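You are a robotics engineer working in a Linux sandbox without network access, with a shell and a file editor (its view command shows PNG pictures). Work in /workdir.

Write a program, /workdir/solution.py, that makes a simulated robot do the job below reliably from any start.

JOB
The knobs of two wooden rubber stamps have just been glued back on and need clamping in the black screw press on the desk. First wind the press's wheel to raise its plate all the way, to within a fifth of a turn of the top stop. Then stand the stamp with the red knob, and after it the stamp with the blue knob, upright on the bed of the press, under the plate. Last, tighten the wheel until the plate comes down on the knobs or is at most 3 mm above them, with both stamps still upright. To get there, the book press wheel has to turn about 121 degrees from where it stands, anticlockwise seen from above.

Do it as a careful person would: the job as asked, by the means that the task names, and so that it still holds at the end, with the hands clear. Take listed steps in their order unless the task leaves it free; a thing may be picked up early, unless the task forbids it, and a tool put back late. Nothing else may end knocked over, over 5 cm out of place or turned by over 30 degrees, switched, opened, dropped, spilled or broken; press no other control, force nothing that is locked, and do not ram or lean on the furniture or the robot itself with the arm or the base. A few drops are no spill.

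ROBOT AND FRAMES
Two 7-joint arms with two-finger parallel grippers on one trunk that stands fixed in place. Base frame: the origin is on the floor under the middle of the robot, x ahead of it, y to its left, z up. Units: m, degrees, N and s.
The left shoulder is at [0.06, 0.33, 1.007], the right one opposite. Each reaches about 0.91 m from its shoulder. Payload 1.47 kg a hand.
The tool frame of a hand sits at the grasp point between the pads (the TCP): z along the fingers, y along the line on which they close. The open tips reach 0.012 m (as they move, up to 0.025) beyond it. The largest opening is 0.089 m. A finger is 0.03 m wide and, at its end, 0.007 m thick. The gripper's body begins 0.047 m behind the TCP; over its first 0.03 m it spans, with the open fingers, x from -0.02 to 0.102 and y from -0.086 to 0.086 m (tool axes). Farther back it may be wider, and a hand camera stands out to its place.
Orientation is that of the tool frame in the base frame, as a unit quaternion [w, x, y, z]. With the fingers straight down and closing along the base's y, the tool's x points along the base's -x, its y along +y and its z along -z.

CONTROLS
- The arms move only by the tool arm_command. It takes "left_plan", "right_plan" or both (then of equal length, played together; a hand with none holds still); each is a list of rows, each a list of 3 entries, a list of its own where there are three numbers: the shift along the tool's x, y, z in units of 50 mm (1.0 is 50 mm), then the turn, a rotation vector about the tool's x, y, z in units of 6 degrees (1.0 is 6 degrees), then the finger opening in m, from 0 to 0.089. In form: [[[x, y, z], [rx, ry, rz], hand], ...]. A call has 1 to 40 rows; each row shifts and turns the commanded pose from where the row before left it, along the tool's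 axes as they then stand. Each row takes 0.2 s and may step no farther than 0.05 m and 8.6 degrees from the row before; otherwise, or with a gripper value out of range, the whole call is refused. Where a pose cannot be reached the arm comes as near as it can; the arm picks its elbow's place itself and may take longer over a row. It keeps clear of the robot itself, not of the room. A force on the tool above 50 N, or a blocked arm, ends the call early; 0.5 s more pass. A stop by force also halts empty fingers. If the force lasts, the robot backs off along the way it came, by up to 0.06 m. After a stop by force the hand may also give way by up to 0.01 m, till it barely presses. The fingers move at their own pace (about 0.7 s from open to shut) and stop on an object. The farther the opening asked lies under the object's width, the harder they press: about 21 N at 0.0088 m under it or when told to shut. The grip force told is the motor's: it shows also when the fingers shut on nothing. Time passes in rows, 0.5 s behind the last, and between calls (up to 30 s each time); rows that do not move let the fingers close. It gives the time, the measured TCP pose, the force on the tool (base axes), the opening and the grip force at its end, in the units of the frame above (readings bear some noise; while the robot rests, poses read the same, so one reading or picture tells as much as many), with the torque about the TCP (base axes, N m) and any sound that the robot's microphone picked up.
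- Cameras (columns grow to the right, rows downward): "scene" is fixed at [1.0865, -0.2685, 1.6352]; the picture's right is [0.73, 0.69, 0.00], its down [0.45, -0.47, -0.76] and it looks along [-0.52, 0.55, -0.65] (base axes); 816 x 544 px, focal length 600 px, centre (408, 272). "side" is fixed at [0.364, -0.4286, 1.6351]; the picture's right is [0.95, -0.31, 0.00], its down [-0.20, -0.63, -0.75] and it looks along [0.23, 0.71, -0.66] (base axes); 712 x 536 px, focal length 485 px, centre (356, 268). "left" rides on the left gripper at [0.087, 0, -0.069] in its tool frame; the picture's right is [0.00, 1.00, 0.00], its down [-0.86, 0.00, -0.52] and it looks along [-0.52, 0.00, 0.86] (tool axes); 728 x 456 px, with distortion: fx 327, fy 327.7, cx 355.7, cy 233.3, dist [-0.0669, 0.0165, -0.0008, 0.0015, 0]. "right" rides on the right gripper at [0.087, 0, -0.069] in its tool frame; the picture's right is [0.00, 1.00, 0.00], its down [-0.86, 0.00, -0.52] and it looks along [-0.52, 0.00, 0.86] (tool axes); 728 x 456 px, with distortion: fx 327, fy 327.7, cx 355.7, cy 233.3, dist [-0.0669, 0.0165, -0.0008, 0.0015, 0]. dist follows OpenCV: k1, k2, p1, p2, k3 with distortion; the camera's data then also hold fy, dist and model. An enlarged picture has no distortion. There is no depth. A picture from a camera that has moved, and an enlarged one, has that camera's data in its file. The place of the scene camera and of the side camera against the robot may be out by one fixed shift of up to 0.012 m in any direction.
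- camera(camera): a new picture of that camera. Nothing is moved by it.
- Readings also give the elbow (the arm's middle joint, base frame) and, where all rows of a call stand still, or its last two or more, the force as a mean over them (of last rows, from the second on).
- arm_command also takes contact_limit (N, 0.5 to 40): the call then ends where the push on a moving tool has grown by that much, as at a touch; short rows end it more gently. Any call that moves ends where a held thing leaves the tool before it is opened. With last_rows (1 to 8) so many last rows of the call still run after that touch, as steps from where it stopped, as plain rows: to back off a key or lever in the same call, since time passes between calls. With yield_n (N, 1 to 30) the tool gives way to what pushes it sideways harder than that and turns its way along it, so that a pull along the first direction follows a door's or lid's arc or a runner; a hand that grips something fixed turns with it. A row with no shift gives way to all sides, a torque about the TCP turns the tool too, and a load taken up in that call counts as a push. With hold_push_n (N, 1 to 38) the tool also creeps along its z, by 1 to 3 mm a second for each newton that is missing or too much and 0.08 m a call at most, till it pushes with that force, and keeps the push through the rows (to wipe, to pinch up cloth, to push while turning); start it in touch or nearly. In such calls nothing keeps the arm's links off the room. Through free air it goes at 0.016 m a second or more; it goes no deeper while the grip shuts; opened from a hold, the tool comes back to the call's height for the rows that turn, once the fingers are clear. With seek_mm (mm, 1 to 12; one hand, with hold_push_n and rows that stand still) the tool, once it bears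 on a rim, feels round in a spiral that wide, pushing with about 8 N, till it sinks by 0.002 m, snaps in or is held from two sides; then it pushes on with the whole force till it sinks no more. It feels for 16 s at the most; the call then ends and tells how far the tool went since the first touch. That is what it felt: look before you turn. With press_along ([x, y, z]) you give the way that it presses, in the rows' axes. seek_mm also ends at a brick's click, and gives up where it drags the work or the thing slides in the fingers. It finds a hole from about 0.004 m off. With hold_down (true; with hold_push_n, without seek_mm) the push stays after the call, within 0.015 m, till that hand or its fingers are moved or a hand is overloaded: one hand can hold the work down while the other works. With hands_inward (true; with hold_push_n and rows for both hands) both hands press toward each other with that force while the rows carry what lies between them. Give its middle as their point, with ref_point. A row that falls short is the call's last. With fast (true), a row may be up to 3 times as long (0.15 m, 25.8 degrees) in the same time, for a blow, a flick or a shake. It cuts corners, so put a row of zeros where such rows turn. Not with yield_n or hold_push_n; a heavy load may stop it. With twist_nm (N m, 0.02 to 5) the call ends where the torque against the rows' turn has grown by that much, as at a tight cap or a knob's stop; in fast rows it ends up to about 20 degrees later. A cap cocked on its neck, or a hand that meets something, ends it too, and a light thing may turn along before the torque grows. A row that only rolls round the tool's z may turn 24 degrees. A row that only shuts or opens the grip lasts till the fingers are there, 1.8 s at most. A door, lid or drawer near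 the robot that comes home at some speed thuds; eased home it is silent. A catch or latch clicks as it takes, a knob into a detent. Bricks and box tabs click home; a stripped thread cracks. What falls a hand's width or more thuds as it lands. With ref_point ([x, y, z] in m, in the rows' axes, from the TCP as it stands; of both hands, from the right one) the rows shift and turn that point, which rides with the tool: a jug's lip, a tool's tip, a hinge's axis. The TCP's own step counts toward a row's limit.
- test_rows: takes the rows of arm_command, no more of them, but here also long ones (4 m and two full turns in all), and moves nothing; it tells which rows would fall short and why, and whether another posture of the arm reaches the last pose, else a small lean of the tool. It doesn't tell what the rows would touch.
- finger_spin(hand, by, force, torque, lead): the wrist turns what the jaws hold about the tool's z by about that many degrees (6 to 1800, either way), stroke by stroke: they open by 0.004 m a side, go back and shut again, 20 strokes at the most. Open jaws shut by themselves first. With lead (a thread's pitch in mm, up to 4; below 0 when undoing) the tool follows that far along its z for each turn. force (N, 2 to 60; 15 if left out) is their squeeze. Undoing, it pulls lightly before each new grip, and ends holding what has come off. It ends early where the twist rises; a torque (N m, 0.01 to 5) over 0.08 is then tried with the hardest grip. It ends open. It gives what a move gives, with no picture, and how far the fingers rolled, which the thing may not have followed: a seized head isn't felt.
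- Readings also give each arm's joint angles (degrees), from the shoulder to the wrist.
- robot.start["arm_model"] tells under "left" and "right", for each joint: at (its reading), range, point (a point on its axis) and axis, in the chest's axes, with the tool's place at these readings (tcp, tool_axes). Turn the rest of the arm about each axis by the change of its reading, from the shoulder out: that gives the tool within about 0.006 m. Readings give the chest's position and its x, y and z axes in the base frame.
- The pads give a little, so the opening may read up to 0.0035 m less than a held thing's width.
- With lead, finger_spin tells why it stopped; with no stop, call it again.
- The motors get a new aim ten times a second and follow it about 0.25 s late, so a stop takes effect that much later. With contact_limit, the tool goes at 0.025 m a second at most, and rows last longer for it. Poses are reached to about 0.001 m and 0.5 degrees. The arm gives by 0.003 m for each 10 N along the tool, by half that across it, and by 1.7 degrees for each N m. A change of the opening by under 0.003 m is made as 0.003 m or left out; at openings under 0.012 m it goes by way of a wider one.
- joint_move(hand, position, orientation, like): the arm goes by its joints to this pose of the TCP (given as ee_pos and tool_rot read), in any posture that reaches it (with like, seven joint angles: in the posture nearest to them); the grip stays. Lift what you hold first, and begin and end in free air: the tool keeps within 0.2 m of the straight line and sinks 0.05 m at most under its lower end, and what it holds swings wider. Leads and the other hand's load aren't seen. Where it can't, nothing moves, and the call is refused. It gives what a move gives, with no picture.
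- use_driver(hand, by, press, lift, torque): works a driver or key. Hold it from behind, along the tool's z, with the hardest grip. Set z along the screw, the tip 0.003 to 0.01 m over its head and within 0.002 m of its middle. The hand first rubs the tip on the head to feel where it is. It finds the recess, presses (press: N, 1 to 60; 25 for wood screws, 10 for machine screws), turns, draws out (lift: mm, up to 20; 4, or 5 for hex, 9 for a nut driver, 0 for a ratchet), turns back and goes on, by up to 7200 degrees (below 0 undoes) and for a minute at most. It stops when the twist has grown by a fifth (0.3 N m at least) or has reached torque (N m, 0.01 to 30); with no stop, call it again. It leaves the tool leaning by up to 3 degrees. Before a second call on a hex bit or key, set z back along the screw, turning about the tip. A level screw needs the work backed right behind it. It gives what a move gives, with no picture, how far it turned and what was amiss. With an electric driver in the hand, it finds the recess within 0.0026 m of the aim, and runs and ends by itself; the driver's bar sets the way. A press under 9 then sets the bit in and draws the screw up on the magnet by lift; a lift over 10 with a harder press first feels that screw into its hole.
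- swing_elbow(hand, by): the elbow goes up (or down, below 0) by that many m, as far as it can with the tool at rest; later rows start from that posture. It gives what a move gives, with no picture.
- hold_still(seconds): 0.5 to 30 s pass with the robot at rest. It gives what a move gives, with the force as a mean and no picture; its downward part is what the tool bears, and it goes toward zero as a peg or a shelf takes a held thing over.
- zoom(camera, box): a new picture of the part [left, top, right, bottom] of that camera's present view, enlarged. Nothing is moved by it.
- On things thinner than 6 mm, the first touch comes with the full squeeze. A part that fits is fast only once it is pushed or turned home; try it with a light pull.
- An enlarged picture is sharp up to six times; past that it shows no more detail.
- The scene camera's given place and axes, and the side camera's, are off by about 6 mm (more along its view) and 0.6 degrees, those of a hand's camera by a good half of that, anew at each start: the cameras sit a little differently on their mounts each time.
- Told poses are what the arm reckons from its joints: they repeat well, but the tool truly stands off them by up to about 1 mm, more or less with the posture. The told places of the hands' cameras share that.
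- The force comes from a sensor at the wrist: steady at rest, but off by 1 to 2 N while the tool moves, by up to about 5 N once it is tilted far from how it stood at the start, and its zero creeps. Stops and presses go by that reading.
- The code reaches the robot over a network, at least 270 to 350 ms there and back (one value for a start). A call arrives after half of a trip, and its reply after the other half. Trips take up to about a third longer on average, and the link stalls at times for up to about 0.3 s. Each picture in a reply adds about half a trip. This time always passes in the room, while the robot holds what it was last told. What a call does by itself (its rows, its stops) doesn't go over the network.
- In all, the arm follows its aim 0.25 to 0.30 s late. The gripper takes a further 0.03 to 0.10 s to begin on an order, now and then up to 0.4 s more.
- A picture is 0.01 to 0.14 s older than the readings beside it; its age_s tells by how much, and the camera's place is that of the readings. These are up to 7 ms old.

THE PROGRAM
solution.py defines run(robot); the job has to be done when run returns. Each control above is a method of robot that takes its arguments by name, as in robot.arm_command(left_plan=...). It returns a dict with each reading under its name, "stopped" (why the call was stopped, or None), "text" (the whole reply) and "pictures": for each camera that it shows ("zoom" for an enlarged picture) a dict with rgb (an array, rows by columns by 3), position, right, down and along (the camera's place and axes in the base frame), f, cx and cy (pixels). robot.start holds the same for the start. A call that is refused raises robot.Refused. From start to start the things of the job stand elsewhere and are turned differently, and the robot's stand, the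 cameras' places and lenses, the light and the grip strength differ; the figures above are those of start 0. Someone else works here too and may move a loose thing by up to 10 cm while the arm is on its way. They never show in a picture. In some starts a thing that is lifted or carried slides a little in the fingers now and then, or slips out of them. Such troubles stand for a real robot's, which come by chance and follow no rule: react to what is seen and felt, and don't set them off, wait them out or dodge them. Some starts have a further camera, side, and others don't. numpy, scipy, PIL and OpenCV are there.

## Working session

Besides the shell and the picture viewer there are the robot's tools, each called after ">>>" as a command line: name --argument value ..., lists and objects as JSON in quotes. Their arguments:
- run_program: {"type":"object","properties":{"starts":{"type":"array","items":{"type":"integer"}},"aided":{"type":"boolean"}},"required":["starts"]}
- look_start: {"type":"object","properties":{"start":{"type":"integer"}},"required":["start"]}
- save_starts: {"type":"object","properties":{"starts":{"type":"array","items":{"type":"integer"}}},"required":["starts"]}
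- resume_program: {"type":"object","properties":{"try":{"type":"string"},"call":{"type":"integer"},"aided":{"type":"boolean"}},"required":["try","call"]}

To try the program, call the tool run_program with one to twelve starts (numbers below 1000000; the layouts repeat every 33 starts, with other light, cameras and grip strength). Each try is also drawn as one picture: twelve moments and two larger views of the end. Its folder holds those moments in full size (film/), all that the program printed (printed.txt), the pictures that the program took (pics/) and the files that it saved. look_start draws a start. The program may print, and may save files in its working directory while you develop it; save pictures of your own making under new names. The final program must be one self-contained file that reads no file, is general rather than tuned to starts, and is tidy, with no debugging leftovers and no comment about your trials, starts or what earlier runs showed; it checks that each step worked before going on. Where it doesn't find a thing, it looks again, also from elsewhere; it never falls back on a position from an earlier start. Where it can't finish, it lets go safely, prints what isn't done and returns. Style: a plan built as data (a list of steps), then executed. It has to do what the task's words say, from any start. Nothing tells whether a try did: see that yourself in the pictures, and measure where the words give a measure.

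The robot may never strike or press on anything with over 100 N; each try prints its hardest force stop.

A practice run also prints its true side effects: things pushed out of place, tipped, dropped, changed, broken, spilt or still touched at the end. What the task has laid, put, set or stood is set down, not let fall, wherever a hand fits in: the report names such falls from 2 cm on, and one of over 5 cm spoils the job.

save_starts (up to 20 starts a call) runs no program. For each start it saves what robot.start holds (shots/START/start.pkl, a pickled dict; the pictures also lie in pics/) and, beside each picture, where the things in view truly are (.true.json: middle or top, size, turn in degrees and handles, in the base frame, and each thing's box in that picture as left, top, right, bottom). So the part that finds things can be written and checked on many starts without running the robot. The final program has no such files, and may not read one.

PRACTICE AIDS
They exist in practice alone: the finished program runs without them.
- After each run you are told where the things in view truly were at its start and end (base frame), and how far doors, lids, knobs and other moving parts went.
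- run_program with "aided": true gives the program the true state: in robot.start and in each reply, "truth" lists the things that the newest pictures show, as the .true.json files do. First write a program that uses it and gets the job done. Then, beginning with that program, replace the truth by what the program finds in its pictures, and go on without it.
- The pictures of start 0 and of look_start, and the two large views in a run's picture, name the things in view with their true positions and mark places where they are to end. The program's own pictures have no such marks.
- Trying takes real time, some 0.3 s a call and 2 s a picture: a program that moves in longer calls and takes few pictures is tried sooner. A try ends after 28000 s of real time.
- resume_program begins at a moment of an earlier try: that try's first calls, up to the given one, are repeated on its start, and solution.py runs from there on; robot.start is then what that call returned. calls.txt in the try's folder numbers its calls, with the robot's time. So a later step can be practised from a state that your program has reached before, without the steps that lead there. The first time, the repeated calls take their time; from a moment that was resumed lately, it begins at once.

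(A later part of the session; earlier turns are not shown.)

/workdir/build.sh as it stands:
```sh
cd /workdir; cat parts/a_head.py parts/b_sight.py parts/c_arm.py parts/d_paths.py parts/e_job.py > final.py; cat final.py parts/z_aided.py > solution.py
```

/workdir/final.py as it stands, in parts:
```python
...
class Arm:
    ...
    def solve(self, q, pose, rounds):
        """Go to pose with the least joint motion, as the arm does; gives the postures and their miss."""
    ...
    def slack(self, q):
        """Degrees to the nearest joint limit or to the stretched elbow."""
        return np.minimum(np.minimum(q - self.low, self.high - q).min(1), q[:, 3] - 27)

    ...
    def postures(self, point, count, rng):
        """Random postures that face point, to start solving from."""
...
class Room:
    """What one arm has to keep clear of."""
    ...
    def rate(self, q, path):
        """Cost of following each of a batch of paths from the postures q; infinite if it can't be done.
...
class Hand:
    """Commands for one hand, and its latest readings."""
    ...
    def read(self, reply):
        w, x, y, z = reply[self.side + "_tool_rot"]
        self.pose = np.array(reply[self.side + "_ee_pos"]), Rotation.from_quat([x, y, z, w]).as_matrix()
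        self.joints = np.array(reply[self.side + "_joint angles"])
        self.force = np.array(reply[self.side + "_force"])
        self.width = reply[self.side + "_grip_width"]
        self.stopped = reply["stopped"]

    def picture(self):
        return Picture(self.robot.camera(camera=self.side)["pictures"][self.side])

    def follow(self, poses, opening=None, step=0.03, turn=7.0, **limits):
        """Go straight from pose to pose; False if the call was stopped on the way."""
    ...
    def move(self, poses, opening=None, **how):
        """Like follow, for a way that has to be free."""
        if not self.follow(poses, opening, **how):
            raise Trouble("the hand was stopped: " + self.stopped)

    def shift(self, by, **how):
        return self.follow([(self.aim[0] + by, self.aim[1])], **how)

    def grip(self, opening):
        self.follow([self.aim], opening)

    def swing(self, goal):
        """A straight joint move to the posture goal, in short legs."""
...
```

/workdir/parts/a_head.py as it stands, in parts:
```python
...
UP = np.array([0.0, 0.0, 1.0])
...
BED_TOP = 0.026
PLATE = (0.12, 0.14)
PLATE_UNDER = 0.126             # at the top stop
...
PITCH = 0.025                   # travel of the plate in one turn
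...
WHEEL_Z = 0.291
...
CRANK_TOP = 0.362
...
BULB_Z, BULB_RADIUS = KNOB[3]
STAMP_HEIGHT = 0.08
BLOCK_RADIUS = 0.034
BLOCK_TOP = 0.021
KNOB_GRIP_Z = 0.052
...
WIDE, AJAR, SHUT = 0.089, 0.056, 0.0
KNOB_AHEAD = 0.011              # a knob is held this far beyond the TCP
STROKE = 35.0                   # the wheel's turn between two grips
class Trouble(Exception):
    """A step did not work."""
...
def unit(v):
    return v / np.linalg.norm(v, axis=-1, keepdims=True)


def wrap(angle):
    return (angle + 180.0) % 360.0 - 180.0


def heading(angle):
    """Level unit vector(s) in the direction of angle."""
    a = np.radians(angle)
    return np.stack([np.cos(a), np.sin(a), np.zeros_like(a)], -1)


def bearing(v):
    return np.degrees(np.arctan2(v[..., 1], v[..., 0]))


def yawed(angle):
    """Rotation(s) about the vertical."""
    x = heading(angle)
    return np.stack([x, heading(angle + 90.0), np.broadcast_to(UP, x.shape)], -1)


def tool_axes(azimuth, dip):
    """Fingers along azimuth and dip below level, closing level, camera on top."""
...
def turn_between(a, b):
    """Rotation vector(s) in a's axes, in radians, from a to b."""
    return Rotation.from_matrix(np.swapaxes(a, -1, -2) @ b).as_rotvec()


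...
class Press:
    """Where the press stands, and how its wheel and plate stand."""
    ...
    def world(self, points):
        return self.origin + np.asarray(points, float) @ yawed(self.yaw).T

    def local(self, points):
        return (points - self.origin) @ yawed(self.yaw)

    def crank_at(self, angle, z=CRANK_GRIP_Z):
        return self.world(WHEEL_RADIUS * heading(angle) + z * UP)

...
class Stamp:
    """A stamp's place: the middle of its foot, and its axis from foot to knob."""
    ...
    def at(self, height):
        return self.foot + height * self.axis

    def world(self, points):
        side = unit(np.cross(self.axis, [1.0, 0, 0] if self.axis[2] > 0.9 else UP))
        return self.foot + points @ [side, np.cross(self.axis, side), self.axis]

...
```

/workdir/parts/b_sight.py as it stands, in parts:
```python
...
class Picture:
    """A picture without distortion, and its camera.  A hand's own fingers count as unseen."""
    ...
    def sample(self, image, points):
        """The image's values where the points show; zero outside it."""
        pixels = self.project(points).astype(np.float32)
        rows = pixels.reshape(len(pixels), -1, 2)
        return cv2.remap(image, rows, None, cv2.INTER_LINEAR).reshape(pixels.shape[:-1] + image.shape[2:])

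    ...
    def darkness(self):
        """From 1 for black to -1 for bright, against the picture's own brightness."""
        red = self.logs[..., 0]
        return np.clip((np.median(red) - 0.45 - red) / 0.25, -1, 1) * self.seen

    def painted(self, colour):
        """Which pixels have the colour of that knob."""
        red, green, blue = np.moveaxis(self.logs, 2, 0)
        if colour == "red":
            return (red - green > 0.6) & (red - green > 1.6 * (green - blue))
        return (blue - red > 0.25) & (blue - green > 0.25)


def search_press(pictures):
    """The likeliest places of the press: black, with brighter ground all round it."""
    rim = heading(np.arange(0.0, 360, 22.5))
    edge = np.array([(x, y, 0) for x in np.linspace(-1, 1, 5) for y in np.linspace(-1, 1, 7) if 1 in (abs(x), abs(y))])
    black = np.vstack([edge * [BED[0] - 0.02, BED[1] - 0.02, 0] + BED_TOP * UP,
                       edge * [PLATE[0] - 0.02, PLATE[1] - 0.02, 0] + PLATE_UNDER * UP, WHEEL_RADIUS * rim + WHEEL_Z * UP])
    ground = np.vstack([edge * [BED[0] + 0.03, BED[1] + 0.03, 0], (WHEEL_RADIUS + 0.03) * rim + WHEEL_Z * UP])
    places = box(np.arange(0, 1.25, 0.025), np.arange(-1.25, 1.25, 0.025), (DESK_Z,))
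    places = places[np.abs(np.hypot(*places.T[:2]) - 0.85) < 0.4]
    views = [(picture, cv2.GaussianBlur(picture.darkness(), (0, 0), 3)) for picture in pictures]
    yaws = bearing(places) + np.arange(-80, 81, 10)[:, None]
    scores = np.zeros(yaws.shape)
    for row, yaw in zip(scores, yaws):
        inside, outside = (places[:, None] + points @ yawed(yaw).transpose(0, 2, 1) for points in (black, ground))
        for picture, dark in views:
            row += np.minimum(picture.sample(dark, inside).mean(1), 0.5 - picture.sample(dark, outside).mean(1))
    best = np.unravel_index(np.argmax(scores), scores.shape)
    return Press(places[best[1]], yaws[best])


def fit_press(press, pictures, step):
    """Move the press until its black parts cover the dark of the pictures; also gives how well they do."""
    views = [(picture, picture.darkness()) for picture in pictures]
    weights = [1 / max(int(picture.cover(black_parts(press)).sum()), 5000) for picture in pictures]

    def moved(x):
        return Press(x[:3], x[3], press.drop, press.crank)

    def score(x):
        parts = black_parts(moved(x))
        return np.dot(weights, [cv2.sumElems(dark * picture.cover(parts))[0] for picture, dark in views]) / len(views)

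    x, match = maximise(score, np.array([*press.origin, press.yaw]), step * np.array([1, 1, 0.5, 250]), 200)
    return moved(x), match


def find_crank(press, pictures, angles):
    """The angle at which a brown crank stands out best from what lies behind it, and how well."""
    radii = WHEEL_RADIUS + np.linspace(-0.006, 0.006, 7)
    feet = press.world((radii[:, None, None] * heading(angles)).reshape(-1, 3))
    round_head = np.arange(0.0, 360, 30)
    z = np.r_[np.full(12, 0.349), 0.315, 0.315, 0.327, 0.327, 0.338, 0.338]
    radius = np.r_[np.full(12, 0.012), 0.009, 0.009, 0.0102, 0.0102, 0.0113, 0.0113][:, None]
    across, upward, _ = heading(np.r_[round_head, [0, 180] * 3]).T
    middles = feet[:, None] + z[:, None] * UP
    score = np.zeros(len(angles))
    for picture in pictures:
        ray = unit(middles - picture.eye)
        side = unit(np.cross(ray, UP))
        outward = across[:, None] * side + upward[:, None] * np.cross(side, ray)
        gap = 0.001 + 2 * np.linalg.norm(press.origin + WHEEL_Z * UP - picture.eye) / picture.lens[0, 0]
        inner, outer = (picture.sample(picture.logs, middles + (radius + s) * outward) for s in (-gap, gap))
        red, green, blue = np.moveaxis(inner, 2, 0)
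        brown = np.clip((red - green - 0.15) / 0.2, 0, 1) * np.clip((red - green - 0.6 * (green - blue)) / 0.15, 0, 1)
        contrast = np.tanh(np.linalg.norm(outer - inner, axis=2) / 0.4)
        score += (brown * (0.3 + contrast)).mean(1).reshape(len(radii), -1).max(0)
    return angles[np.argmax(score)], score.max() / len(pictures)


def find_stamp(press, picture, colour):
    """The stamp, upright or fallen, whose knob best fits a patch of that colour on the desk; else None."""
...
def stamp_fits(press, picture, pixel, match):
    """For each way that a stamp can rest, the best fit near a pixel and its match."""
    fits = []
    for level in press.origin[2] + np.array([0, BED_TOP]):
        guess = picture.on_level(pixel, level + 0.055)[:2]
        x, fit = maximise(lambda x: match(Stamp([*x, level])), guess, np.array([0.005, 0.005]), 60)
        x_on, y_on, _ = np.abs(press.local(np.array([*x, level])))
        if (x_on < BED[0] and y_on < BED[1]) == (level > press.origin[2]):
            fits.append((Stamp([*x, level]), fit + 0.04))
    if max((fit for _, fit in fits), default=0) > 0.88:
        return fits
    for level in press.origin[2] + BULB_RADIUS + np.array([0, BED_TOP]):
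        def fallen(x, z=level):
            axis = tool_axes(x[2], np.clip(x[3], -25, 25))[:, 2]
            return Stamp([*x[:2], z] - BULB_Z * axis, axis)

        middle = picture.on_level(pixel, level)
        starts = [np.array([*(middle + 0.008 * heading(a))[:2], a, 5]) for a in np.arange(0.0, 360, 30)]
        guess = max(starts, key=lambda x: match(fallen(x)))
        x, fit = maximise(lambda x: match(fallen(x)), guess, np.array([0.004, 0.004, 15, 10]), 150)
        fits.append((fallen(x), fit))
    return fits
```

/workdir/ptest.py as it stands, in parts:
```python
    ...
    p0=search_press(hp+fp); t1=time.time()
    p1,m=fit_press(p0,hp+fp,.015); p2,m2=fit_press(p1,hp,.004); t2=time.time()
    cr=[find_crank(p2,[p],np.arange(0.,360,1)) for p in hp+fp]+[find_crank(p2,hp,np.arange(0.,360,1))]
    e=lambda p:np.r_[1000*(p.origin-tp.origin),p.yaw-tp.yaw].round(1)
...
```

View /workdir/view/o.png

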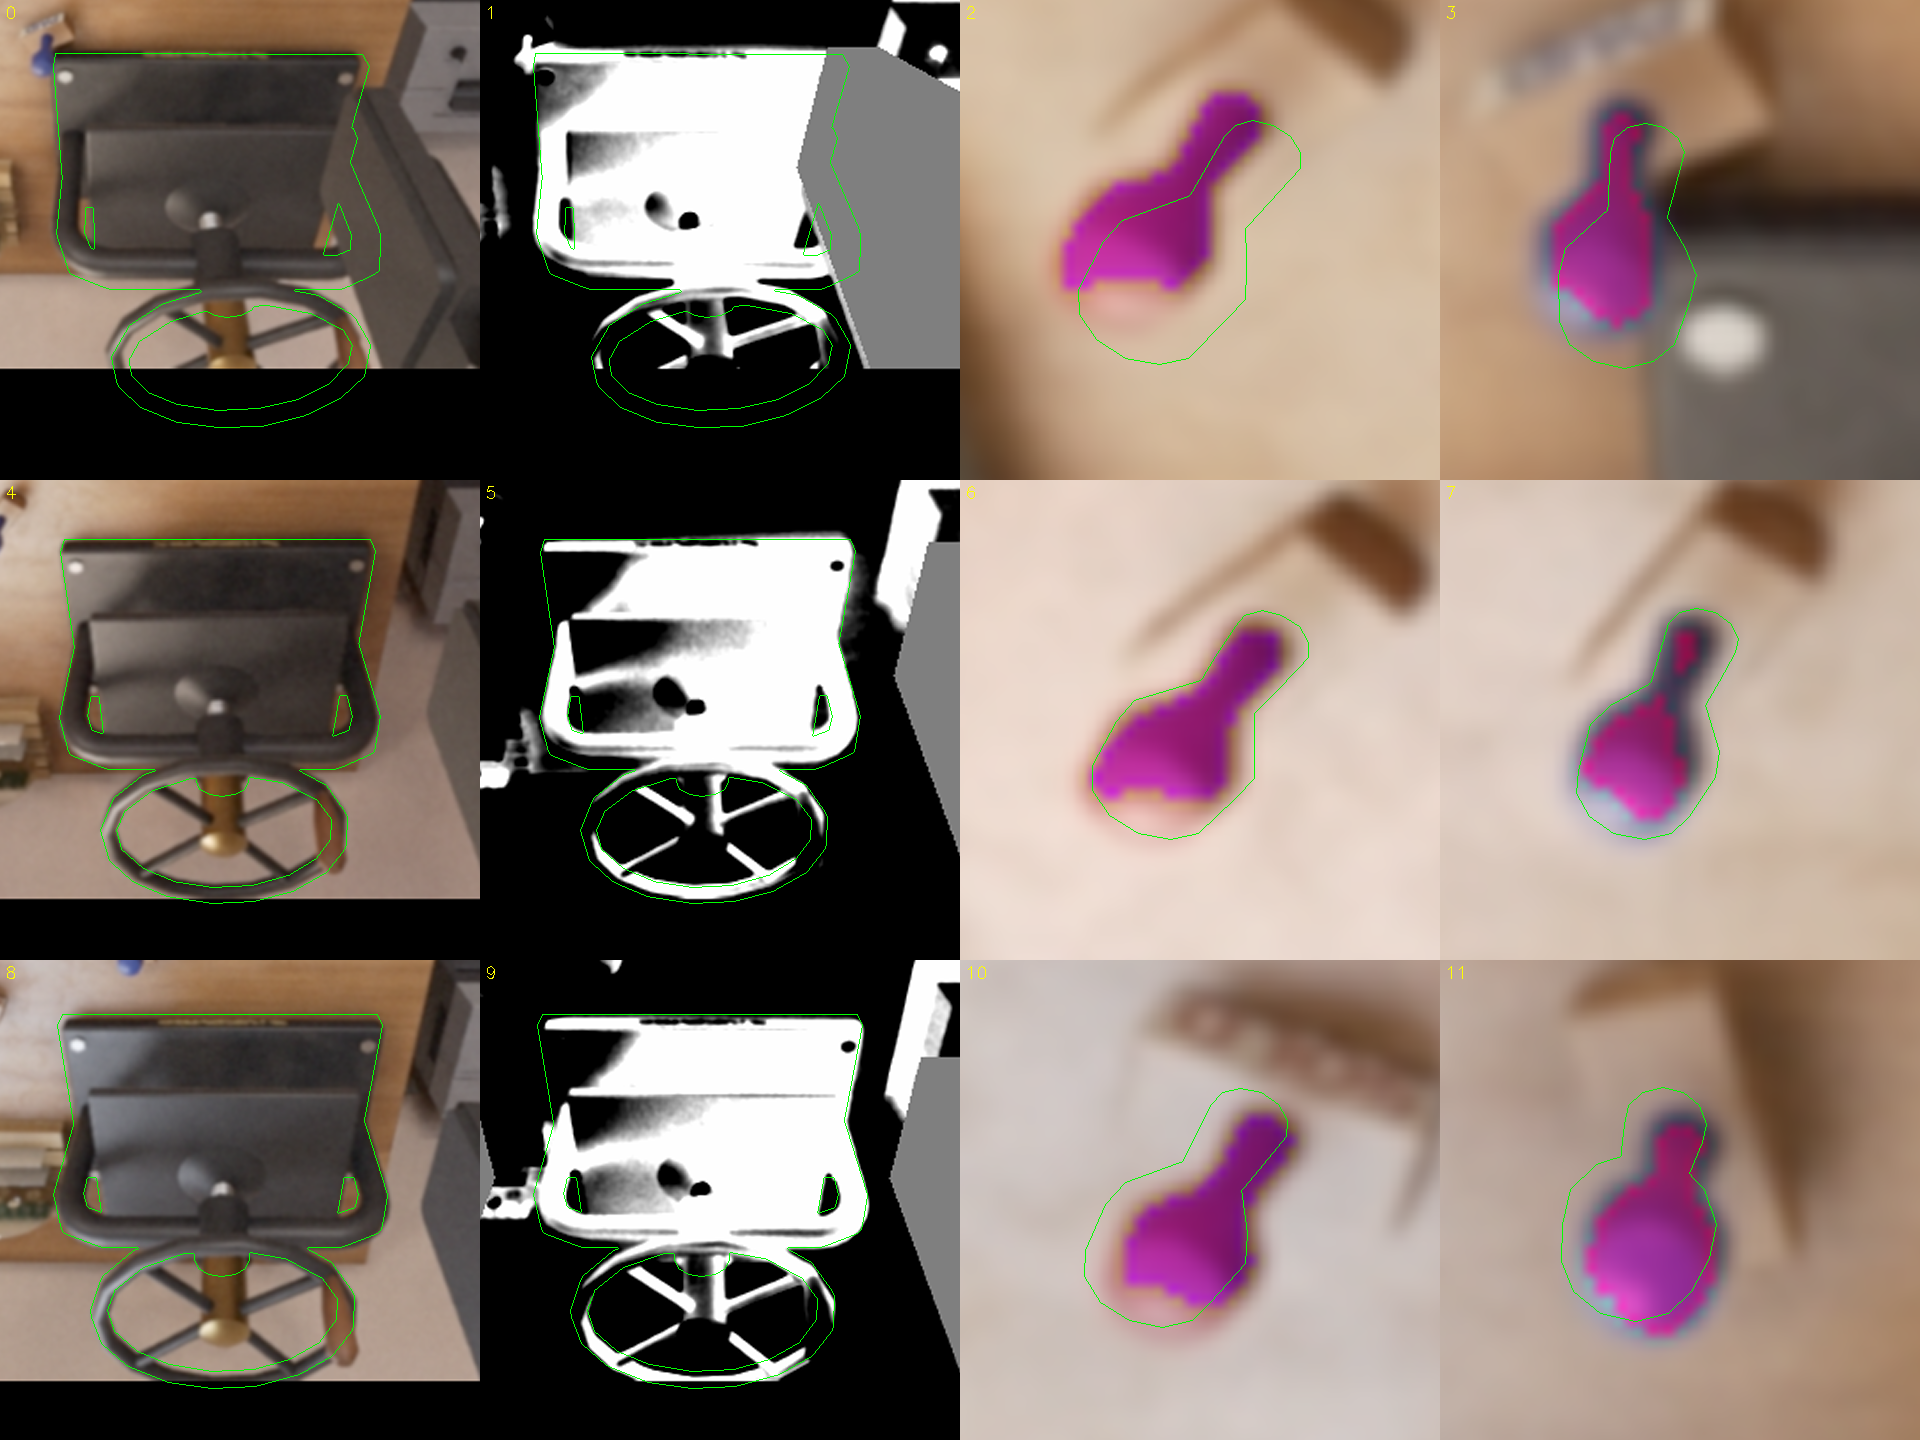

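```bash
cd /workdir && cat > ed.py <<'E'
def sub(f,a,b):
    f='/workdir/parts/'+f
    s=open(f).read(); assert s.count(a)==1,(f,a,s.count(a)); open(f,'w').write(s.replace(a,b))
E
python3 - <<'E'
from ed import sub
sub('b_sight.py','''    def painted(self''','''    def darker(self, reach):
        """From 1 to -1: how much darker each pixel is than those within reach (m, at the press) of it."""
        bright = np.exp(self.logs[..., 0])
        around = cv2.GaussianBlur(bright, (0, 0), reach)
        return np.tanh(5 * (around - bright) / around) * self.seen

    def painted(self''')
sub('b_sight.py','within reach (m, at the press) of it','within reach pixels of it')
sub('b_sight.py','''(red - green > 0.6) & (red - green > 1.6 * (green - blue))''','''(red - green > 0.3) & (red - green - 0.9 * (green - blue) > 0.22)''')
sub('b_sight.py','''(blue - red > 0.25) & (blue - green > 0.25)''','''(blue - red > 0.14) & (blue - green > 0.12)''')
sub('b_sight.py','''    views = [(picture, picture.darkness()) for picture in pictures]
    weights''','''    views = [(picture, picture.darker(1000 * step) + 10 * step * picture.darkness()) for picture in pictures]
    weights''')
sub('b_sight.py','''    if max((fit for _, fit in fits), default=0) > 0.88:
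''','''    far = np.linalg.norm(np.array([*x, level]) - picture.eye) > 0.36
    if far or max((fit for _, fit in fits), default=0) > 0.88:
''')
sub('b_sight.py','''        score += (brown * (0.3 + contrast)).mean(1).reshape(len(radii), -1).max(0)
''','''        score += (brown * contrast).mean(1).reshape(len(radii), -1).max(0)
        reach = 0.01 * picture.lens[0, 0] / np.linalg.norm(press.origin + WHEEL_Z * UP - picture.eye)
        score += 0.5 * picture.sample(picture.darker(reach), spokes).mean(1)
''')
sub('b_sight.py','''    score = np.zeros(len(angles))
''','''    spokes = heading(angles[:, None] + np.repeat([0, 90, 180, 270], 6)) * np.tile(np.linspace(0.04, 0.095, 6), 4)[:, None]
    spokes = press.world(spokes + WHEEL_Z * UP)
    score = np.zeros(len(angles))
''')
sub('b_sight.py','''    best = np.unravel_index(np.argmax(scores), scores.shape)
    return Press(places[best[1]], yaws[best])
''','''    best = np.argmax(scores.max(0))
    return [Press(places[best], yaws[np.argmax(scores[:, best]), best] + turn) for turn in (0, -40, 40)]
''')
E
sed -i 's/p1,m=fit_press(p0,hp+fp,.015);/p1,m=max((fit_press(p,hp+fp,.015) for p in p0),key=lambda f:f[1]); p0=p0[0];/; s/find_crank(p2,hp,np/find_crank(p2,hp+fp,np/' ptest.py
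sh build.sh; export OMP_NUM_THREADS=1; python3 ptest.py $(seq 0 16) > /tmp/a.txt & python3 ptest.py $(seq 17 32) > /tmp/b.txt; wait; cat /tmp/a.txt /tmp/b.txt
```

```text
0 [ 35. -10.   0. -47.] [ 14.2  -5.4 -18.    0.1] 0.40 [ 0.9 -5.6 -8.6 -0.7] 0.12 ['134 0.55', '169 0.01', '127 0.89', '127 0.44']  9 9 26 6 9 23 0.7 1.0 0.2
1 [-15.   15.    0.   -3.8] [-4.   5.8 -0.5  0.1] 0.45 [-1.6  4.6 -0.3  0.3] 0.13 ['129 1.39', '226 0.03', '297 0.97', '133 0.72']  3 3 14 4 5 14 0.7 0.9 0.2
2 [ 10.  -10.    0.  -59.4] [10.8  0.9 -7.2  0.7] 0.42 [ 1.2 -0.6 -0.8 -0.6] 0.15 ['128 1.40', '0 0.00', '125 0.92', '126 0.75']  3 4 14 4 6 13 0.6 1.1 0.2
3 [-15.  -10.    0.    1.2] [-7.1 -3.   1.9 -0.2] 0.46 [-1.7 -2.6 -1.5 -0.2] 0.13 ['133 0.76', '158 0.91', '133 0.86', '133 0.77']  6 2 9 5 2 12 0.6 1.0 0.2
4 [10.  15.   0.  12.1] [10.7  5.1 -5.8  1.4] 0.45 [-1.9  2.   2.4  0.2] 0.13 ['131 1.39', '155 0.69', '34 1.09', '127 0.73']  2 3 16 2 2 14 0.7 1.1 0.2
5 [10. 15.  0.  9.] [13.   1.4 -8.4  0. ] 0.48 [-3.2 -3.1 -4.4 -0.1] 0.14 ['126 1.37', '116 0.93', '120 0.90', '125 0.96']  8 12 14 5 18 15 0.6 1.0 0.2
6 [ 10.  -10.    0.    3.6] [-2.5  0.5 -3.6 -0.1] 0.45 [ 0.2  1.3 -0.7 -0. ] 0.14 ['126 0.35', '0 0.00', '130 1.22', '130 0.52']  6 6 3 10 5 None 0.6 1.2 0.2
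7 [ 10.  -10.    0.   -6.4] [ 7.4 -3.5 -0.3  0.7] 0.45 [ 4.8 -3.7  2.9 -0.2] 0.13 ['133 0.45', '0 0.00', '130 1.12', '130 0.52']  11 6 13 11 10 12 0.6 1.2 0.2
8 [35.  15.   0.  34.4] [  6.3   3.1 -11.9   0.2] 0.32 [ 1.8 -0.8 -7.2 -0.3] 0.11 ['138 0.42', '152 0.22', '320 0.79', '127 0.42']  8 4 13 16 None None 0.5 0.9 0.2
9 [10.  15.   0.  -4.9] [ 0.9  3.3 -5.6 -0.2] 0.47 [ 1.6  2.9 -5.6  0.1] 0.13 ['131 1.41', '165 0.02', '42 0.88', '127 0.75']  2 6 18 4 5 18 0.6 1.2 0.2
10 [ 10.  -10.    0.    0.6] [ 7.8 -6.6 -9.5 -0.2] 0.49 [ 3.  -6.  -3.1 -0.2] 0.16 ['132 0.97', '135 0.95', '232 0.66', '131 0.75']  6 2 20 5 0 23 0.6 1.1 0.2
11 [-15.  -10.    0.    4.3] [-2.9  0.4 -4.8 -0.5] 0.44 [-1.5  1.9 -5.4 -0.4] 0.13 ['129 1.40', '171 0.03', '135 1.08', '133 0.80']  1 0 9 1 3 11 0.7 1.2 0.2
12 [ 10.  -10.    0.   -2.6] [ 2.4 -2.3 -0.1  0.1] 0.44 [-2.4 -3.9  3.2  0.1] 0.14 ['129 1.42', '210 0.16', '125 0.98', '127 0.73']  7 5 4 6 8 None 0.6 1.4 0.2
13 [-15.  -10.    0.    7.9] [-1.6 -0.  -8.2  0.2] 0.50 [-1.3  0.  -8.5  0.2] 0.14 ['132 0.93', '58 0.02', '127 1.03', '132 0.63']  4 6 1 1 8 1 0.6 1.2 0.2
14 [-15.  -10.    0.    1.2] [-9.7 -0.1  7.3 -0.5] 0.39 [-6.6  0.3  5.8 -0.1] 0.11 ['130 1.33', '0 0.00', '129 1.12', '129 0.78']  3 7 163 1 5 None 0.6 0.9 0.2
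15 [-15.   15.    0.   -0.8] [-7.2  6.  -1.3 -1.2] 0.45 [ 3.8  7.9 -4.5 -1.2] 0.12 ['130 1.33', '182 0.07', '141 0.81', '132 0.64']  3 4 12 4 8 12 0.6 1.1 0.2
16 [10.  15.   0.   2.1] [-4.   4.4  0.5  0. ] 0.50 [-0.7  6.9  1.8  0. ] 0.14 ['127 1.44', '150 0.95', '132 0.99', '132 1.00']  4 6 7 5 5 7 0.6 1.0 0.2
17 [-15.  -10.    0.    1.2] [-1.8 -1.8 -8.8  0. ] 0.43 [-1.3  0.1 -4.4 -0.1] 0.13 ['131 1.41', '180 0.02', '132 0.78', '132 0.72']  2 3 8 2 0 10 0.7 1.0 0.2
18 [ 10.  -10.    0.    0.6] [ 9.  -4.  -2.8  0.2] 0.43 [10.2  0.4 -3.7  0.2] 0.13 ['134 0.43', '158 0.11', '135 1.02', '135 0.48']  5 8 25 7 8 None 0.6 0.9 0.2
19 [-15.  -10.    0.    1.2] [ 1.4 -2.2 -4.3 -0.4] 0.46 [ 1.8 -2.5 -4.4 -0.4] 0.14 ['43 0.19', '180 0.01', '130 0.99', '130 0.39']  3 4 11 6 11 7 0.6 0.9 0.2
20 [25.  12.   0.  -0.9] [  0.9  11.3 -11.4  -1.5] 0.50 [-1.3  5.9 -5.2 -0.4] 0.15 ['237 0.01', '0 0.00', '126 1.04', '126 0.35']  2 6 16 4 9 19 0.6 1.3 0.2
21 [ 10. -10.   0.  -6.] [ 7.   2.5 -6.8  0.1] 0.50 [ 4.5  1.6 -4.8  0.2] 0.17 ['127 1.44', '138 0.09', '126 0.77', '126 0.76']  1 6 14 7 7 14 0.6 1.3 0.2
22 [-15.  -10.    0.   -5.5] [ 6.8 -0.8 -7.1 -0.6] 0.43 [ 4.5 -1.5 -7.1  0.3] 0.14 ['131 1.35', '152 0.27', '203 0.70', '132 0.68']  7 4 4 None None 7 0.6 0.9 0.2
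23 [ 0.  12.   0.  10.6] [ 8.3  6.6 -6.5 -0.3] 0.49 [ 3.5  2.2 -3.   0.1] 0.13 ['128 0.97', '0 0.00', '34 1.01', '127 0.59']  9 9 6 None 9 7 0.6 1.3 0.2
24 [-15.  -10.    0.   -5.7] [-10.7  -5.    1.6   0.5] 0.44 [ 1.5 -3.5 -5.7 -0.1] 0.10 ['132 0.90', '143 0.22', '140 1.03', '135 0.61']  6 4 10 13 4 11 0.6 1.2 0.2
25 [10.  15.   0.   5.7] [18.3  3.3 -8.1  0. ] 0.48 [5.6 1.8 1.  0. ] 0.15 ['134 0.41', '214 0.44', '124 0.95', '215 0.47']  8 4 18 9 3 19 0.6 1.2 0.2
26 [10.  15.   0.  12.1] [ 4.   4.  -6.4  0.7] 0.44 [ 1.5  1.2 -6.5  0.6] 0.11 ['133 0.72', '184 0.03', '289 0.90', '133 0.54']  4 10 13 6 8 13 0.6 0.9 0.2
27 [-15.  -10.    0.   -5.7] [-11.4  -1.9   4.3  -1.4] 0.39 [ 1.2  1.7  2.4 -1.1] 0.11 ['128 1.37', '0 0.00', '34 0.91', '128 0.69']  4 6 9 3 6 9 0.6 1.2 0.2
28 [-15.  -10.    0.    4.3] [ 4.3 -0.3 -8.1 -0.1] 0.44 [ 5.   1.6 -7.8  0.8] 0.15 ['130 1.43', '168 0.02', '132 1.18', '132 0.86']  7 8 4 9 9 0 0.7 1.4 0.2
29 [10. 15.  0.  9.] [ 0.2 -0.9 -4.5 -0. ] 0.48 [ 0.6  2.7 -5.  -0. ] 0.15 ['131 1.42', '143 0.96', '131 1.19', '131 1.11']  7 8 12 None 5 11 0.6 0.9 0.2
30 [12.  4.  0. -5.] [ 0.8  5.  -2.7 -0.2] 0.44 [-1.5  3.2 -0.7 -0.1] 0.13 ['0 0.00', '224 0.96', '127 1.11', '196 0.46']  3 1 6 6 5 None 0.7 0.8 0.2
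31 [ 10.  -10.    0.    3.6] [ 0.8  1.4 -0.8  0.1] 0.49 [ 3.4  2.  -0.1  0.2] 0.13 ['130 1.34', '0 0.00', '90 0.85', '129 0.71']  2 4 3 4 5 4 0.6 1.0 0.2
32 [ 10.  -10.    0.    0.6] [-7.  -3.4 -0.8 -0.1] 0.47 [ 8.3 -1.2 -7.7  0. ] 0.14 ['131 1.41', '162 0.25', '138 0.86', '131 0.71']  8 14 431 7 8 20 0.6 1.1 0.2
```

```bash
cd /workdir && cat > parts/d_paths.py <<'E'

# ---------------------------------------------------------------- paths
#
# A "way" holds the free choices of a path, such as the dip of the hand; its
# values are arrays, so that many ways can be tried at once.

def pick(way, index):
    return {name: value[index] for name, value in way.items()}


def ways_to_look(press, rng, count, target, distance, elevation):
    """Random poses from which the hand's camera shows target above the fingers, and how little each is liked."""
    aside, under = rng.uniform(-80, 80, count) * rng.choice([0.3, 1], count), rng.uniform(0, 25, count)
    farther, higher = rng.uniform(-0.2, 0.2, count), rng.uniform(-5, 5, count)
    eye = target - (distance * (1 + farther))[:, None] * tool_axes(press.yaw + aside, elevation + higher)[..., 2]
    tool = tool_axes(press.yaw + aside, elevation + higher + under - CAMERA_DIP)
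    way = {"tcp": eye - tool @ CAMERA_AT, "tool": tool}
    return way, (aside / 30) ** 2 + (under / 15) ** 2 + (farther / 0.15) ** 2


def ways_to_wind(rng, count):
    way = {"dip": rng.uniform(20, 45, count), "aside": rng.uniform(-15, 15, count)}
    return way, ((way["dip"] - 28) / 15) ** 2 + (way["aside"] / 15) ** 2


def stroke_poses(press, shoulder, start, turn, way):
    """Poses for one stroke of the crank.  The hand turns with it, so that it can't roll in the fingers."""
    azimuth = bearing(press.crank_at(start + turn / 2) - shoulder) + way["aside"] - turn / 2
    poses = []
    for gone in np.linspace(0, turn, 1 + int(np.ceil(abs(turn) / 6))):
        tool = tool_axes(azimuth + gone, way["dip"])
        poses.append((press.crank_at(start + gone) - CRANK_AHEAD * tool[..., 2], tool))
    return poses


def over_crank(pose):
    """The pose from which the open fingers come down round the crank."""
    return pose[0] + 0.05 * UP - 0.03 * pose[1][..., 2], pose[1]


def winding_path(press, shoulder, turn, way):
    stroke = np.sign(turn) * STROKE
    starts = press.crank + stroke * np.arange(np.ceil(turn / stroke))
    poses = [pose for start in starts for pose in stroke_poses(press, shoulder, start, stroke, way)]
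    return [(*pose, AJAR, None) for pose in [over_crank(poses[0]), *poses, over_crank(poses[-1])]]


def slot_depth(dip, facing):
    """How far inside the plate's edge a held knob gets before the gripper's body nears that edge."""
    d, f = np.radians(dip), np.radians(facing)
    headroom = PLATE_UNDER - BED_TOP - KNOB_GRIP_Z - 0.006
    by_front = (0.047 + KNOB_AHEAD) * np.cos(d) - 0.028 * np.sin(d)
    by_top = (headroom - 0.028 / np.cos(d)) / np.tan(d)
    return np.maximum(by_front, by_top) * np.cos(f) - 0.041 * np.abs(np.sin(f)) - 0.004


def add_detours(press, rng, stamp, way):
    """Let some ways lead round what stands between the stamp and its spot; gives the extra length."""
    count = len(way["spot"])
    start, end = (np.append(np.minimum(p[..., :1], DOORSTEP), p[..., 1:2], -1)
                  for p in (press.local(stamp.foot), way["spot"]))
    via = start + rng.uniform(0.15, 0.85, (count, 1)) * (end - start)
    via[:, 0] = np.where(rng.random(count) < 0.5, via[:, 0], rng.uniform(-0.245, -0.1, count))
    way["via"] = np.append(via, np.zeros((count, 1)), 1)
    return np.hypot(*(via - start).T) + np.hypot(*(via - end).T) - np.hypot(*(end - start).T)


def ways_into_press(press, rng, count, stamp, other, heights):
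    """Random ways to stand an upright stamp under the plate, leaving room for the other one."""
    dip = rng.uniform(13, 20, count)
    azimuth, facing = (rng.uniform(-most, most, count) * rng.choice([0.3, 1], count) for most in (100, 25))
    y, depth = rng.uniform(-0.09, 0.09, count), slot_depth(dip, facing)
    way = {"dip": dip, "roll": np.zeros(count), "azimuth": press.yaw + azimuth, "facing": facing,
           "spot": np.stack([depth - PLATE[0], y, np.full(count, BED_TOP)], 1),
           "height": rng.choice(heights, count), "hold": np.full(count, KNOB_AHEAD)}
    dislike = (azimuth / 60) ** 2 + ((0.058 - depth) / 0.008) ** 2 + add_detours(press, rng, stamp, way) / 0.02
    if other is not None and press.under_plate(other):
        gap = np.abs(y - press.local(other.foot)[1])
        dislike += np.where(gap < 0.08, np.inf, ((gap - 0.11) / 0.025) ** 2)
    else:
        far_side = -np.sign(press.local(stamp.foot if other is None else other.foot)[1])
        dislike += ((y - 0.06 * far_side) / 0.02) ** 2
    return way, np.where(depth < 0.035, np.inf, dislike)


def ways_onto_desk(press, rng, count, stamp, other, shoulder):
    """Random ways to stand a stamp on the desk before the press, taking it from above if it can be."""
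    spot = rng.uniform([-0.215, -0.2, 0], [-0.18, 0.12, 0], (count, 3))
    if not stamp.upright:
        spot[::2, 1] = np.clip(press.local(stamp.foot)[1] + rng.normal(0, 0.04, len(spot[::2])), -0.45, 0.12)
    dip = rng.uniform(13, 85, count) if stamp.upright else rng.uniform(15, 65, count)
    way = {"dip": dip, "roll": rng.choice([0.0, 180.0], count), "spot": spot,
           "azimuth": bearing(stamp.foot - shoulder) + rng.uniform(-90, 90, count),
           "facing": bearing(press.world(spot) - shoulder) - press.yaw + rng.uniform(-90, 90, count),
           "height": rng.choice([0.015, 0.04, 0.1], count) + press.local(stamp.foot)[2] * stamp.upright,
           "hold": np.full(count, 0.008 if stamp.upright else 0.016)}
    dislike = add_detours(press, rng, stamp, way) / 0.03 + (way["height"] / 0.035) ** 2
    if stamp.upright:
        dislike += ((dip - 55) / 30) ** 2 + ((spot[:, 1] - 0.05) / 0.04) ** 2
    else:
        dislike += ((dip - 30) / 20) ** 2 + np.abs(spot[:, 1] - press.local(stamp.foot)[1]) / 0.1
    if other is not None and not press.under_plate(other):
        dislike[np.hypot(*(spot - press.local(other.foot)).T[:2]) < 0.11] = np.inf
    return way, dislike


def carrying_path(press, stamp, way):
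    """The named poses for taking a stamp by its knob and standing it on its spot (press frame)."""
    grasp = tool_axes(0.0, way["dip"]) @ yawed(way["roll"])
    if stamp.upright:
        taken = yawed(way["azimuth"]) @ grasp
    else:
        down = unit(stamp.axis * stamp.axis[2] - UP)
        taken = np.stack([down, np.cross(stamp.axis, down), stamp.axis], -1) @ grasp
    stood = yawed(press.yaw + way["facing"]) @ grasp
    halfway = taken @ Rotation.from_rotvec(turn_between(taken, stood) / 2).as_matrix()
    hold = way["hold"][:, None]
    ring = [BLOCK_RADIUS * heading(a) + z * UP for a in np.arange(0.0, 360, 45) for z in (0, BLOCK_TOP)]
    load = (np.array(ring + [0.05 * UP, STAMP_HEIGHT * UP]) - KNOB_GRIP_Z * UP) @ grasp + hold[:, None] * UP

    def holding(knob, tool, opening, load=None):
        return knob - hold * tool[..., 2], tool, opening, load

    def aloft(point):
        return point * (1 - UP) + (press.origin[2] + KNOB_GRIP_Z + way["height"][:, None]) * UP

    knob, end = stamp.at(KNOB_GRIP_Z), press.world(way["spot"]) + KNOB_GRIP_Z * UP
    out = press.way_out(knob, taken) if stamp.upright and press.on_bed(stamp.foot) else 0.0
    roofed = np.any(out)
    door = end + press.way_out(end, stood)
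    back = door - 0.01 * unit(stood[..., 2] * (1 - UP))
    return {"look": holding(knob + out if roofed else knob + 0.075 * UP - 0.04 * taken[..., 2], taken, WIDE),
            "near": holding(knob + 0.8 * out if roofed else knob + 0.045 * UP, taken, AJAR),
            "grip": holding(knob, taken, AJAR),
            "lift": holding(knob + 0.004 * UP, taken, HOLDING),
            "free": holding(aloft(knob + out), taken, HOLDING),
            "via": holding(aloft(press.world(way["via"])), halfway, HOLDING, load),
            "there": holding(aloft(door), stood, HOLDING, load),
            "door": holding(door + 0.011 * UP, stood, HOLDING, load),
            "inside": holding(end + 0.003 * UP, stood, HOLDING, load),
            "down": holding(end, stood, AJAR),
            "back": holding(back, stood, AJAR),
            "away": holding(back + 0.08 * UP - 0.03 * stood[..., 2], stood, AJAR)}

E
cat > parts/e_job.py <<'E'

# ---------------------------------------------------------------- the job

class Job:
    """What is known of the desk, and the steps that PLAN names."""

    def __init__(self, robot):
        self.robot = robot
        self.hands = [Hand(robot, "left"), Hand(robot, "right")]    # later the one nearer the press first
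        self.rng = np.random.default_rng(0)
        self.press = None
        self.stamps = {"red": None, "blue": None}
        self.unseen = set(self.stamps)      # those whose place is only a guess
        self.at_top = False
        self.push_limit = 14.0

    # Getting about.

    def room(self, hand, but=None, more=()):
        """What hand has to keep clear of; but names the crank or a stamp that it is to touch."""
        solids = self.press.solids(crank=but != "crank") + list(more)
        for colour, stamp in self.stamps.items():
            if colour != but and stamp is not None:
                solids += stamp.solids(self.press)
        return Room(self.press, solids, hand.arm, self.hands[hand is self.hands[0]])

    def best_way(self, hand, room, ways, path_of, count):
        """The best of some random ways and postures, as (way, first posture); None if none will do."""
        for batch in (count, 3 * count):
            way, dislike = ways(batch)
            first = path_of(way)[0]
            q = hand.arm.postures(first[0].mean(0), batch, self.rng)
            q[::5] = hand.joints
            q, miss = hand.arm.solve(q, first, 30)
            fine = np.flatnonzero((miss < 0.001) & (hand.arm.slack(q) > 8) & np.isfinite(dislike))
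            if len(fine):
                cost = room.rate(q[fine], path_of(pick(way, fine))) + dislike[fine]
                cost += np.linalg.norm(q[fine] - hand.joints, axis=1) / 120
                if np.isfinite(cost.min()):
                    best = fine[np.argmin(cost)]
                    return pick(way, [best]), q[best]
        return None

    def can_follow(self, hand, room, path):
        """Whether the arm can go on along path from the posture that it has now."""
        here = hand.aim[0][None], hand.aim[1][None], hand.opening, None
        return np.isfinite(room.rate(hand.joints[None], [here, *path], strict=False)[0])

    def travel(self, hand, goal):
        """Bring the empty hand to the posture goal, well above anything that may stand on the desk."""
        room = self.room(hand, more=[DESK_AIR])
        for _ in range(5):
            route = room.route(hand.joints, goal, hand.opening, self.rng)
            if route is not None and (all(hand.swing(q) for q in route) or hand.is_at(goal)):
                return
        raise Trouble("no free way was found for the arm")

    def park(self, hand):
        """Fold the arm high and near its shoulder, a little outward."""
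        goal = np.array([15 * np.sign(hand.arm.shoulder[1]), -30, 0, 75, 0, 105, np.clip(hand.joints[6], -150, 150)])
        if np.abs(goal - hand.joints).max() > 5:
            self.travel(hand, goal)

    def withdraw(self, hand):
        """Draw the hand out from under the plate, if it is there, and up."""
        p, r = hand.aim
        if self.press.local(p)[2] < PLATE_UNDER:
            p = p + self.press.way_out(p + KNOB_AHEAD * r[:, 2], r)
        hand.move([(p, r), (p + 0.07 * UP - 0.02 * r[:, 2], r)], step=0.02)

    def let_go(self):
        """Set down what a hand holds, open it and take it away."""
        for hand in self.hands:
            if self.press is None or self.press.local(hand.pose[0])[2] > CRANK_TOP + 0.02:
                continue
            try:
                if hand.opening == SHUT and self.press.local(hand.pose[0])[2] < WHEEL_Z:
                    self.set_down(hand, self.press.local(hand.pose[0])[2] - KNOB_GRIP_Z + 0.005)
                hand.grip(max(hand.opening, AJAR))
                self.withdraw(hand)
            except (Trouble, self.robot.Refused) as why:
                print(f"The {hand.side} hand could not be taken away: {why}.")

    # Looking.

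    def view(self, target, distance, elevation):
        """A picture of target (press frame) by the first hand; None if that can't get there."""
        hand, press = self.hands[0], self.press
        self.park(self.hands[1])
        found = self.best_way(hand, self.room(hand),
                              lambda n: ways_to_look(press, self.rng, n, press.world(target), distance, elevation),
                              lambda way: [(way["tcp"], way["tool"], WIDE, None)], 300)
        if found is None:
            return None
        self.travel(hand, found[1])
        hand.grip(WIDE)
        return hand.picture()

    def note_stamps(self, picture):
        """Note the stamps that a picture shows; gives their colours."""
        found = {colour: find_stamp(self.press, picture, colour) for colour in self.stamps}
        found = {colour: stamp for colour, stamp in found.items() if stamp is not None}
        self.stamps.update(found)
        self.unseen -= set(found)
        return set(found)

    def search(self, colour):
        """Look for a stamp where it was last, then under the plate and all over the desk."""
        views = list(SEARCH_VIEWS)
        if self.stamps[colour] is not None and not self.press.under_plate(self.stamps[colour]):
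            views.insert(0, (self.press.local(self.stamps[colour].foot), 0.27, 65))
        for view in views:
            picture = self.view(*view)
            if picture is not None and colour in self.note_stamps(picture):
                return
        raise Lost(f"the {colour} stamp is not to be seen")

    def overviews(self):
        """Sets of pictures of the room: those of the start, then new ones from raised hands."""
        pictures = self.robot.start["pictures"]
        near = [Picture(pictures[hand.side], hand) for hand in self.hands]
        yield near, [Picture(data) for name, data in pictures.items() if name in ("scene", "side")]
        for outward in (10, 45):
            for hand in self.hands:
                hand.swing(np.array([outward * np.sign(hand.arm.shoulder[1]), -30, 0, 75, 0, 55, 0]))
            yield [hand.picture() for hand in self.hands], [Picture(self.robot.camera(camera="scene")["pictures"]["scene"])]

    def find_press(self):
        for near, fixed in self.overviews():
            guesses = [fit_press(press, near + fixed, 0.015) for press in search_press(near + fixed)]
            press, match = max(guesses, key=lambda guess: guess[1])
            if match > 0.2:
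                self.press = fit_press(press, near, 0.004)[0]
                self.hands.sort(key=lambda hand: np.linalg.norm(hand.arm.shoulder - press.origin))
                for picture in fixed + near:
                    self.note_stamps(picture)
                return
        raise Lost("the press is not to be seen")

    def measure_press(self):
        """Fit the press to two close pictures, and find the crank in them."""
        pictures = [self.view(target, distance, elevation) for target, distance, elevation in PRESS_VIEWS]
        pictures = [picture for picture in pictures if picture is not None]
        if not pictures:
            raise Trouble("the press is out of reach")
        self.press, match = fit_press(fit_press(self.press, pictures, 0.008)[0], pictures, 0.003)
        self.press.crank, clearness = find_crank(self.press, pictures, np.arange(0.0, 360, 1))
        if match < 0.02 or clearness < 0.3:
            self.press.crank = None
            raise Trouble("the press and its crank don't show where they should")
        for picture in pictures:
            self.note_stamps(picture)

    # The wheel.

    def sight_crank(self, hand, within):
        """Correct the crank's angle from a close picture, and the plate's height with it."""
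        angle, clearness = find_crank(self.press, [hand.picture()], self.press.crank + np.arange(-within, within, 0.25))
        if clearness < 0.3:
            raise Trouble("the crank doesn't show where it should")
        return angle - self.press.crank

    def take_crank(self, turn):
        """Bring the open fingers round the crank, in a posture that is good for as much of turn as can be."""
        hand, press = self.hands[0], self.press
        self.park(self.hands[1])
        stroke = np.sign(turn) * STROKE
        for reach in (turn, turn / 2, stroke):
            found = self.best_way(hand, self.room(hand, "crank"), lambda n: ways_to_wind(self.rng, n),
                                  lambda way: winding_path(press, hand.arm.shoulder, reach, way), 400)
            if found is not None:
                break
        else:
            raise Trouble("the crank is out of reach")
        way, posture = found
        self.travel(hand, posture)
        hand.grip(WIDE)
        press.crank += self.sight_crank(hand, 15)
        first = stroke_poses(press, hand.arm.shoulder, press.crank, stroke, pick(way, 0))[0]
        hand.move([over_crank(first)], AJAR)
        hand.move([first], contact_limit=8)
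        return way

    def leave_crank(self):
        hand = self.hands[0]
        hand.move([over_crank(hand.aim)])

    def stroke(self, turn, way, gently):
        """Grip the crank, turn it and let it go; gives how far it went, and whether something stopped it."""
        hand, press = self.hands[0], self.press
        start = press.crank

        def poses():
            return stroke_poses(press, hand.arm.shoulder, start, turn, pick(way, 0))

        hand.move(poses()[:1], AJAR)
        unloaded = hand.force
        hand.grip(SHUT)
        if not 0.016 < hand.width < 0.03:
            raise Trouble("the crank is not between the fingers")
        outward = heading(press.yaw + start)
        press.origin += GIVE * ((hand.force - unloaded) @ outward) * outward
        went = hand.follow(poses(), step=0.002 if gently else 0.03, contact_limit=self.push_limit)
        if went:
            push = abs((hand.force - unloaded) @ heading(press.yaw + start + turn + 90))
            self.push_limit = float(np.clip(1.2 * push + 7, 12, 40))
        press.crank += wrap(bearing(press.local(hand.pose[0] + CRANK_AHEAD * hand.pose[1][:, 2])) - start)
        hand.grip(AJAR)
        press.crank += self.sight_crank(hand, 6)
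        press.drop -= (press.crank - start) / 360 * PITCH
        return abs(press.crank - start), not went

    def wind(self, drop, overrun):
        """Turn the wheel until it stops, which it should when the plate is drop below the top stop."""
        hand, press = self.hands[0], self.press
        sense, way, was_stopped = np.sign(press.drop - drop), None, False
        for _ in range(60):
            left = sense * (press.drop - drop) / PITCH * 360
            if left < -overrun:
                raise Trouble("the wheel meets no stop")
            turn = sense * (STROKE if left < 22 else min(STROKE, left - 12))
            room = self.room(hand, "crank")
            if way is not None and not self.can_follow(hand, room, winding_path(press, hand.arm.shoulder, turn, way)[1:]):
                self.leave_crank()
                way = None
            if way is None:
                way = self.take_crank(sense * (max(left, 0) + STROKE))
            gone, stopped = self.stroke(turn, way, gently=left < 22)
            if stopped and gone < 4:
                if was_stopped and left < 35:
                    return self.leave_crank()
                if left >= 35 and self.push_limit >= 40:
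                    raise Trouble("the wheel stands fast too early")
                if left >= 35:
                    self.push_limit = min(self.push_limit + 7, 40.0)
            was_stopped = stopped
        raise Trouble("the wheel doesn't get on")

    def raise_plate(self):
        if not self.at_top:
            self.wind(0.0, overrun=1440)
            self.press.drop, self.at_top = 0.0, True

    def tighten(self):
        self.at_top = False
        self.wind(PLATE_UNDER - BED_TOP - STAMP_HEIGHT, overrun=45)

    # The stamps.

    def plan_carry(self, colour):
        """Hand, way and first posture: into the press if a low way leads there, else to a better place before it."""
        press, stamp = self.press, self.stamps[colour]
        other = self.stamps["blue" if colour == "red" else "red"]
        x, y, _ = press.local(stamp.foot)
        choices = [lambda n, hand: ways_into_press(press, self.rng, n, stamp, other, [0.037]),
                   lambda n, hand: ways_onto_desk(press, self.rng, n, stamp, other, hand.arm.shoulder),
                   lambda n, hand: ways_into_press(press, self.rng, n, stamp, other, [0.06, 0.1])]
        if not stamp.upright:
            choices = choices[1:2]
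        for ways in choices:
            for hand, idle in (self.hands, self.hands[::-1]):
                self.park(idle)
                found = self.best_way(hand, self.room(hand, colour), lambda n: ways(n, hand),
                                      lambda way: list(carrying_path(press, stamp, way).values()), 1500)
                if found is not None:
                    return hand, *found
        raise Trouble(f"the {colour} stamp is out of reach")

    def still_there(self, hand, colour):
        """Look at a stamp again from close by; False if it isn't about where it was taken to be."""
        before = self.stamps[colour]
        self.unseen.add(colour)
        if colour not in self.note_stamps(hand.picture()):
            return False
        stamp = self.stamps[colour]
        return np.linalg.norm(stamp.at(BULB_Z) - before.at(BULB_Z)) < 0.02 and stamp.axis @ before.axis > 0.94

    def take_stamp(self, hand, colour, way):
        """Close the fingers on the knob; gives the poses of the whole path, or None if it has to be planned anew."""
        hand.grip(WIDE)
        for name in ("near", "grip"):
            there = self.still_there(hand, colour)
            path = carrying_path(self.press, self.stamps[colour], way)
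            if not (there and self.can_follow(hand, self.room(hand, colour), list(path.values())[1 + (name == "grip"):])):
                return None
            poses = {key: (p[0], r[0]) for key, (p, r, _, _) in path.items()}
            if not hand.follow([poses[name]], AJAR, contact_limit=6):
                return None
        hand.grip(SHUT)
        return poses if KNOB_WIDTH[0] < hand.width < KNOB_WIDTH[1] else None

    def set_down(self, hand, height):
        """Lower the held stamp, whose foot should be height above its ground, until it touches."""
        if height < 0.005 or hand.shift((0.003 - height) * UP, step=0.004, contact_limit=6):
            hand.shift(-0.012 * UP, step=0.002, contact_limit=3)

    def carry(self, hand, colour, poses):
        """Carry the held stamp to its spot.  If it slides in the fingers, stand it on the desk, to take it anew."""
        self.unseen.add(colour)
        gripped = hand.picture().painted(colour) & hand.between_fingers()
        if not (hand.follow([poses["lift"], poses["free"]], step=0.012)
                and hand.follow([poses["via"], poses["there"], poses["door"]], step=0.02, turn=4)):
            return
        held = hand.picture().painted(colour) & hand.between_fingers()
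        if (held & gripped).sum() > 0.85 * (held | gripped).sum():
            hand.follow([poses["inside"]], contact_limit=5)

    def stand_stamp(self, colour):
        press = self.press
        for _ in range(12):
            if colour in self.unseen:
                self.search(colour)
            if press.under_plate(self.stamps[colour]):
                return
            hand, way, posture = self.plan_carry(colour)
            self.travel(hand, posture)
            poses = self.take_stamp(hand, colour, way)
            if poses is not None:
                self.carry(hand, colour, poses)
                foot = hand.pose[0] + way["hold"][0] * hand.pose[1][:, 2] - KNOB_GRIP_Z * UP
                ground = press.origin[2] + BED_TOP * press.on_bed(foot)
                if hand.width > KNOB_WIDTH[0]:
                    self.set_down(hand, foot[2] - ground)
                self.stamps[colour] = Stamp([*foot[:2], ground])
            ...
        raise Trouble(f"the {colour} stamp won't stay in the fingers")
E
echo
```

```text
(no output)
```

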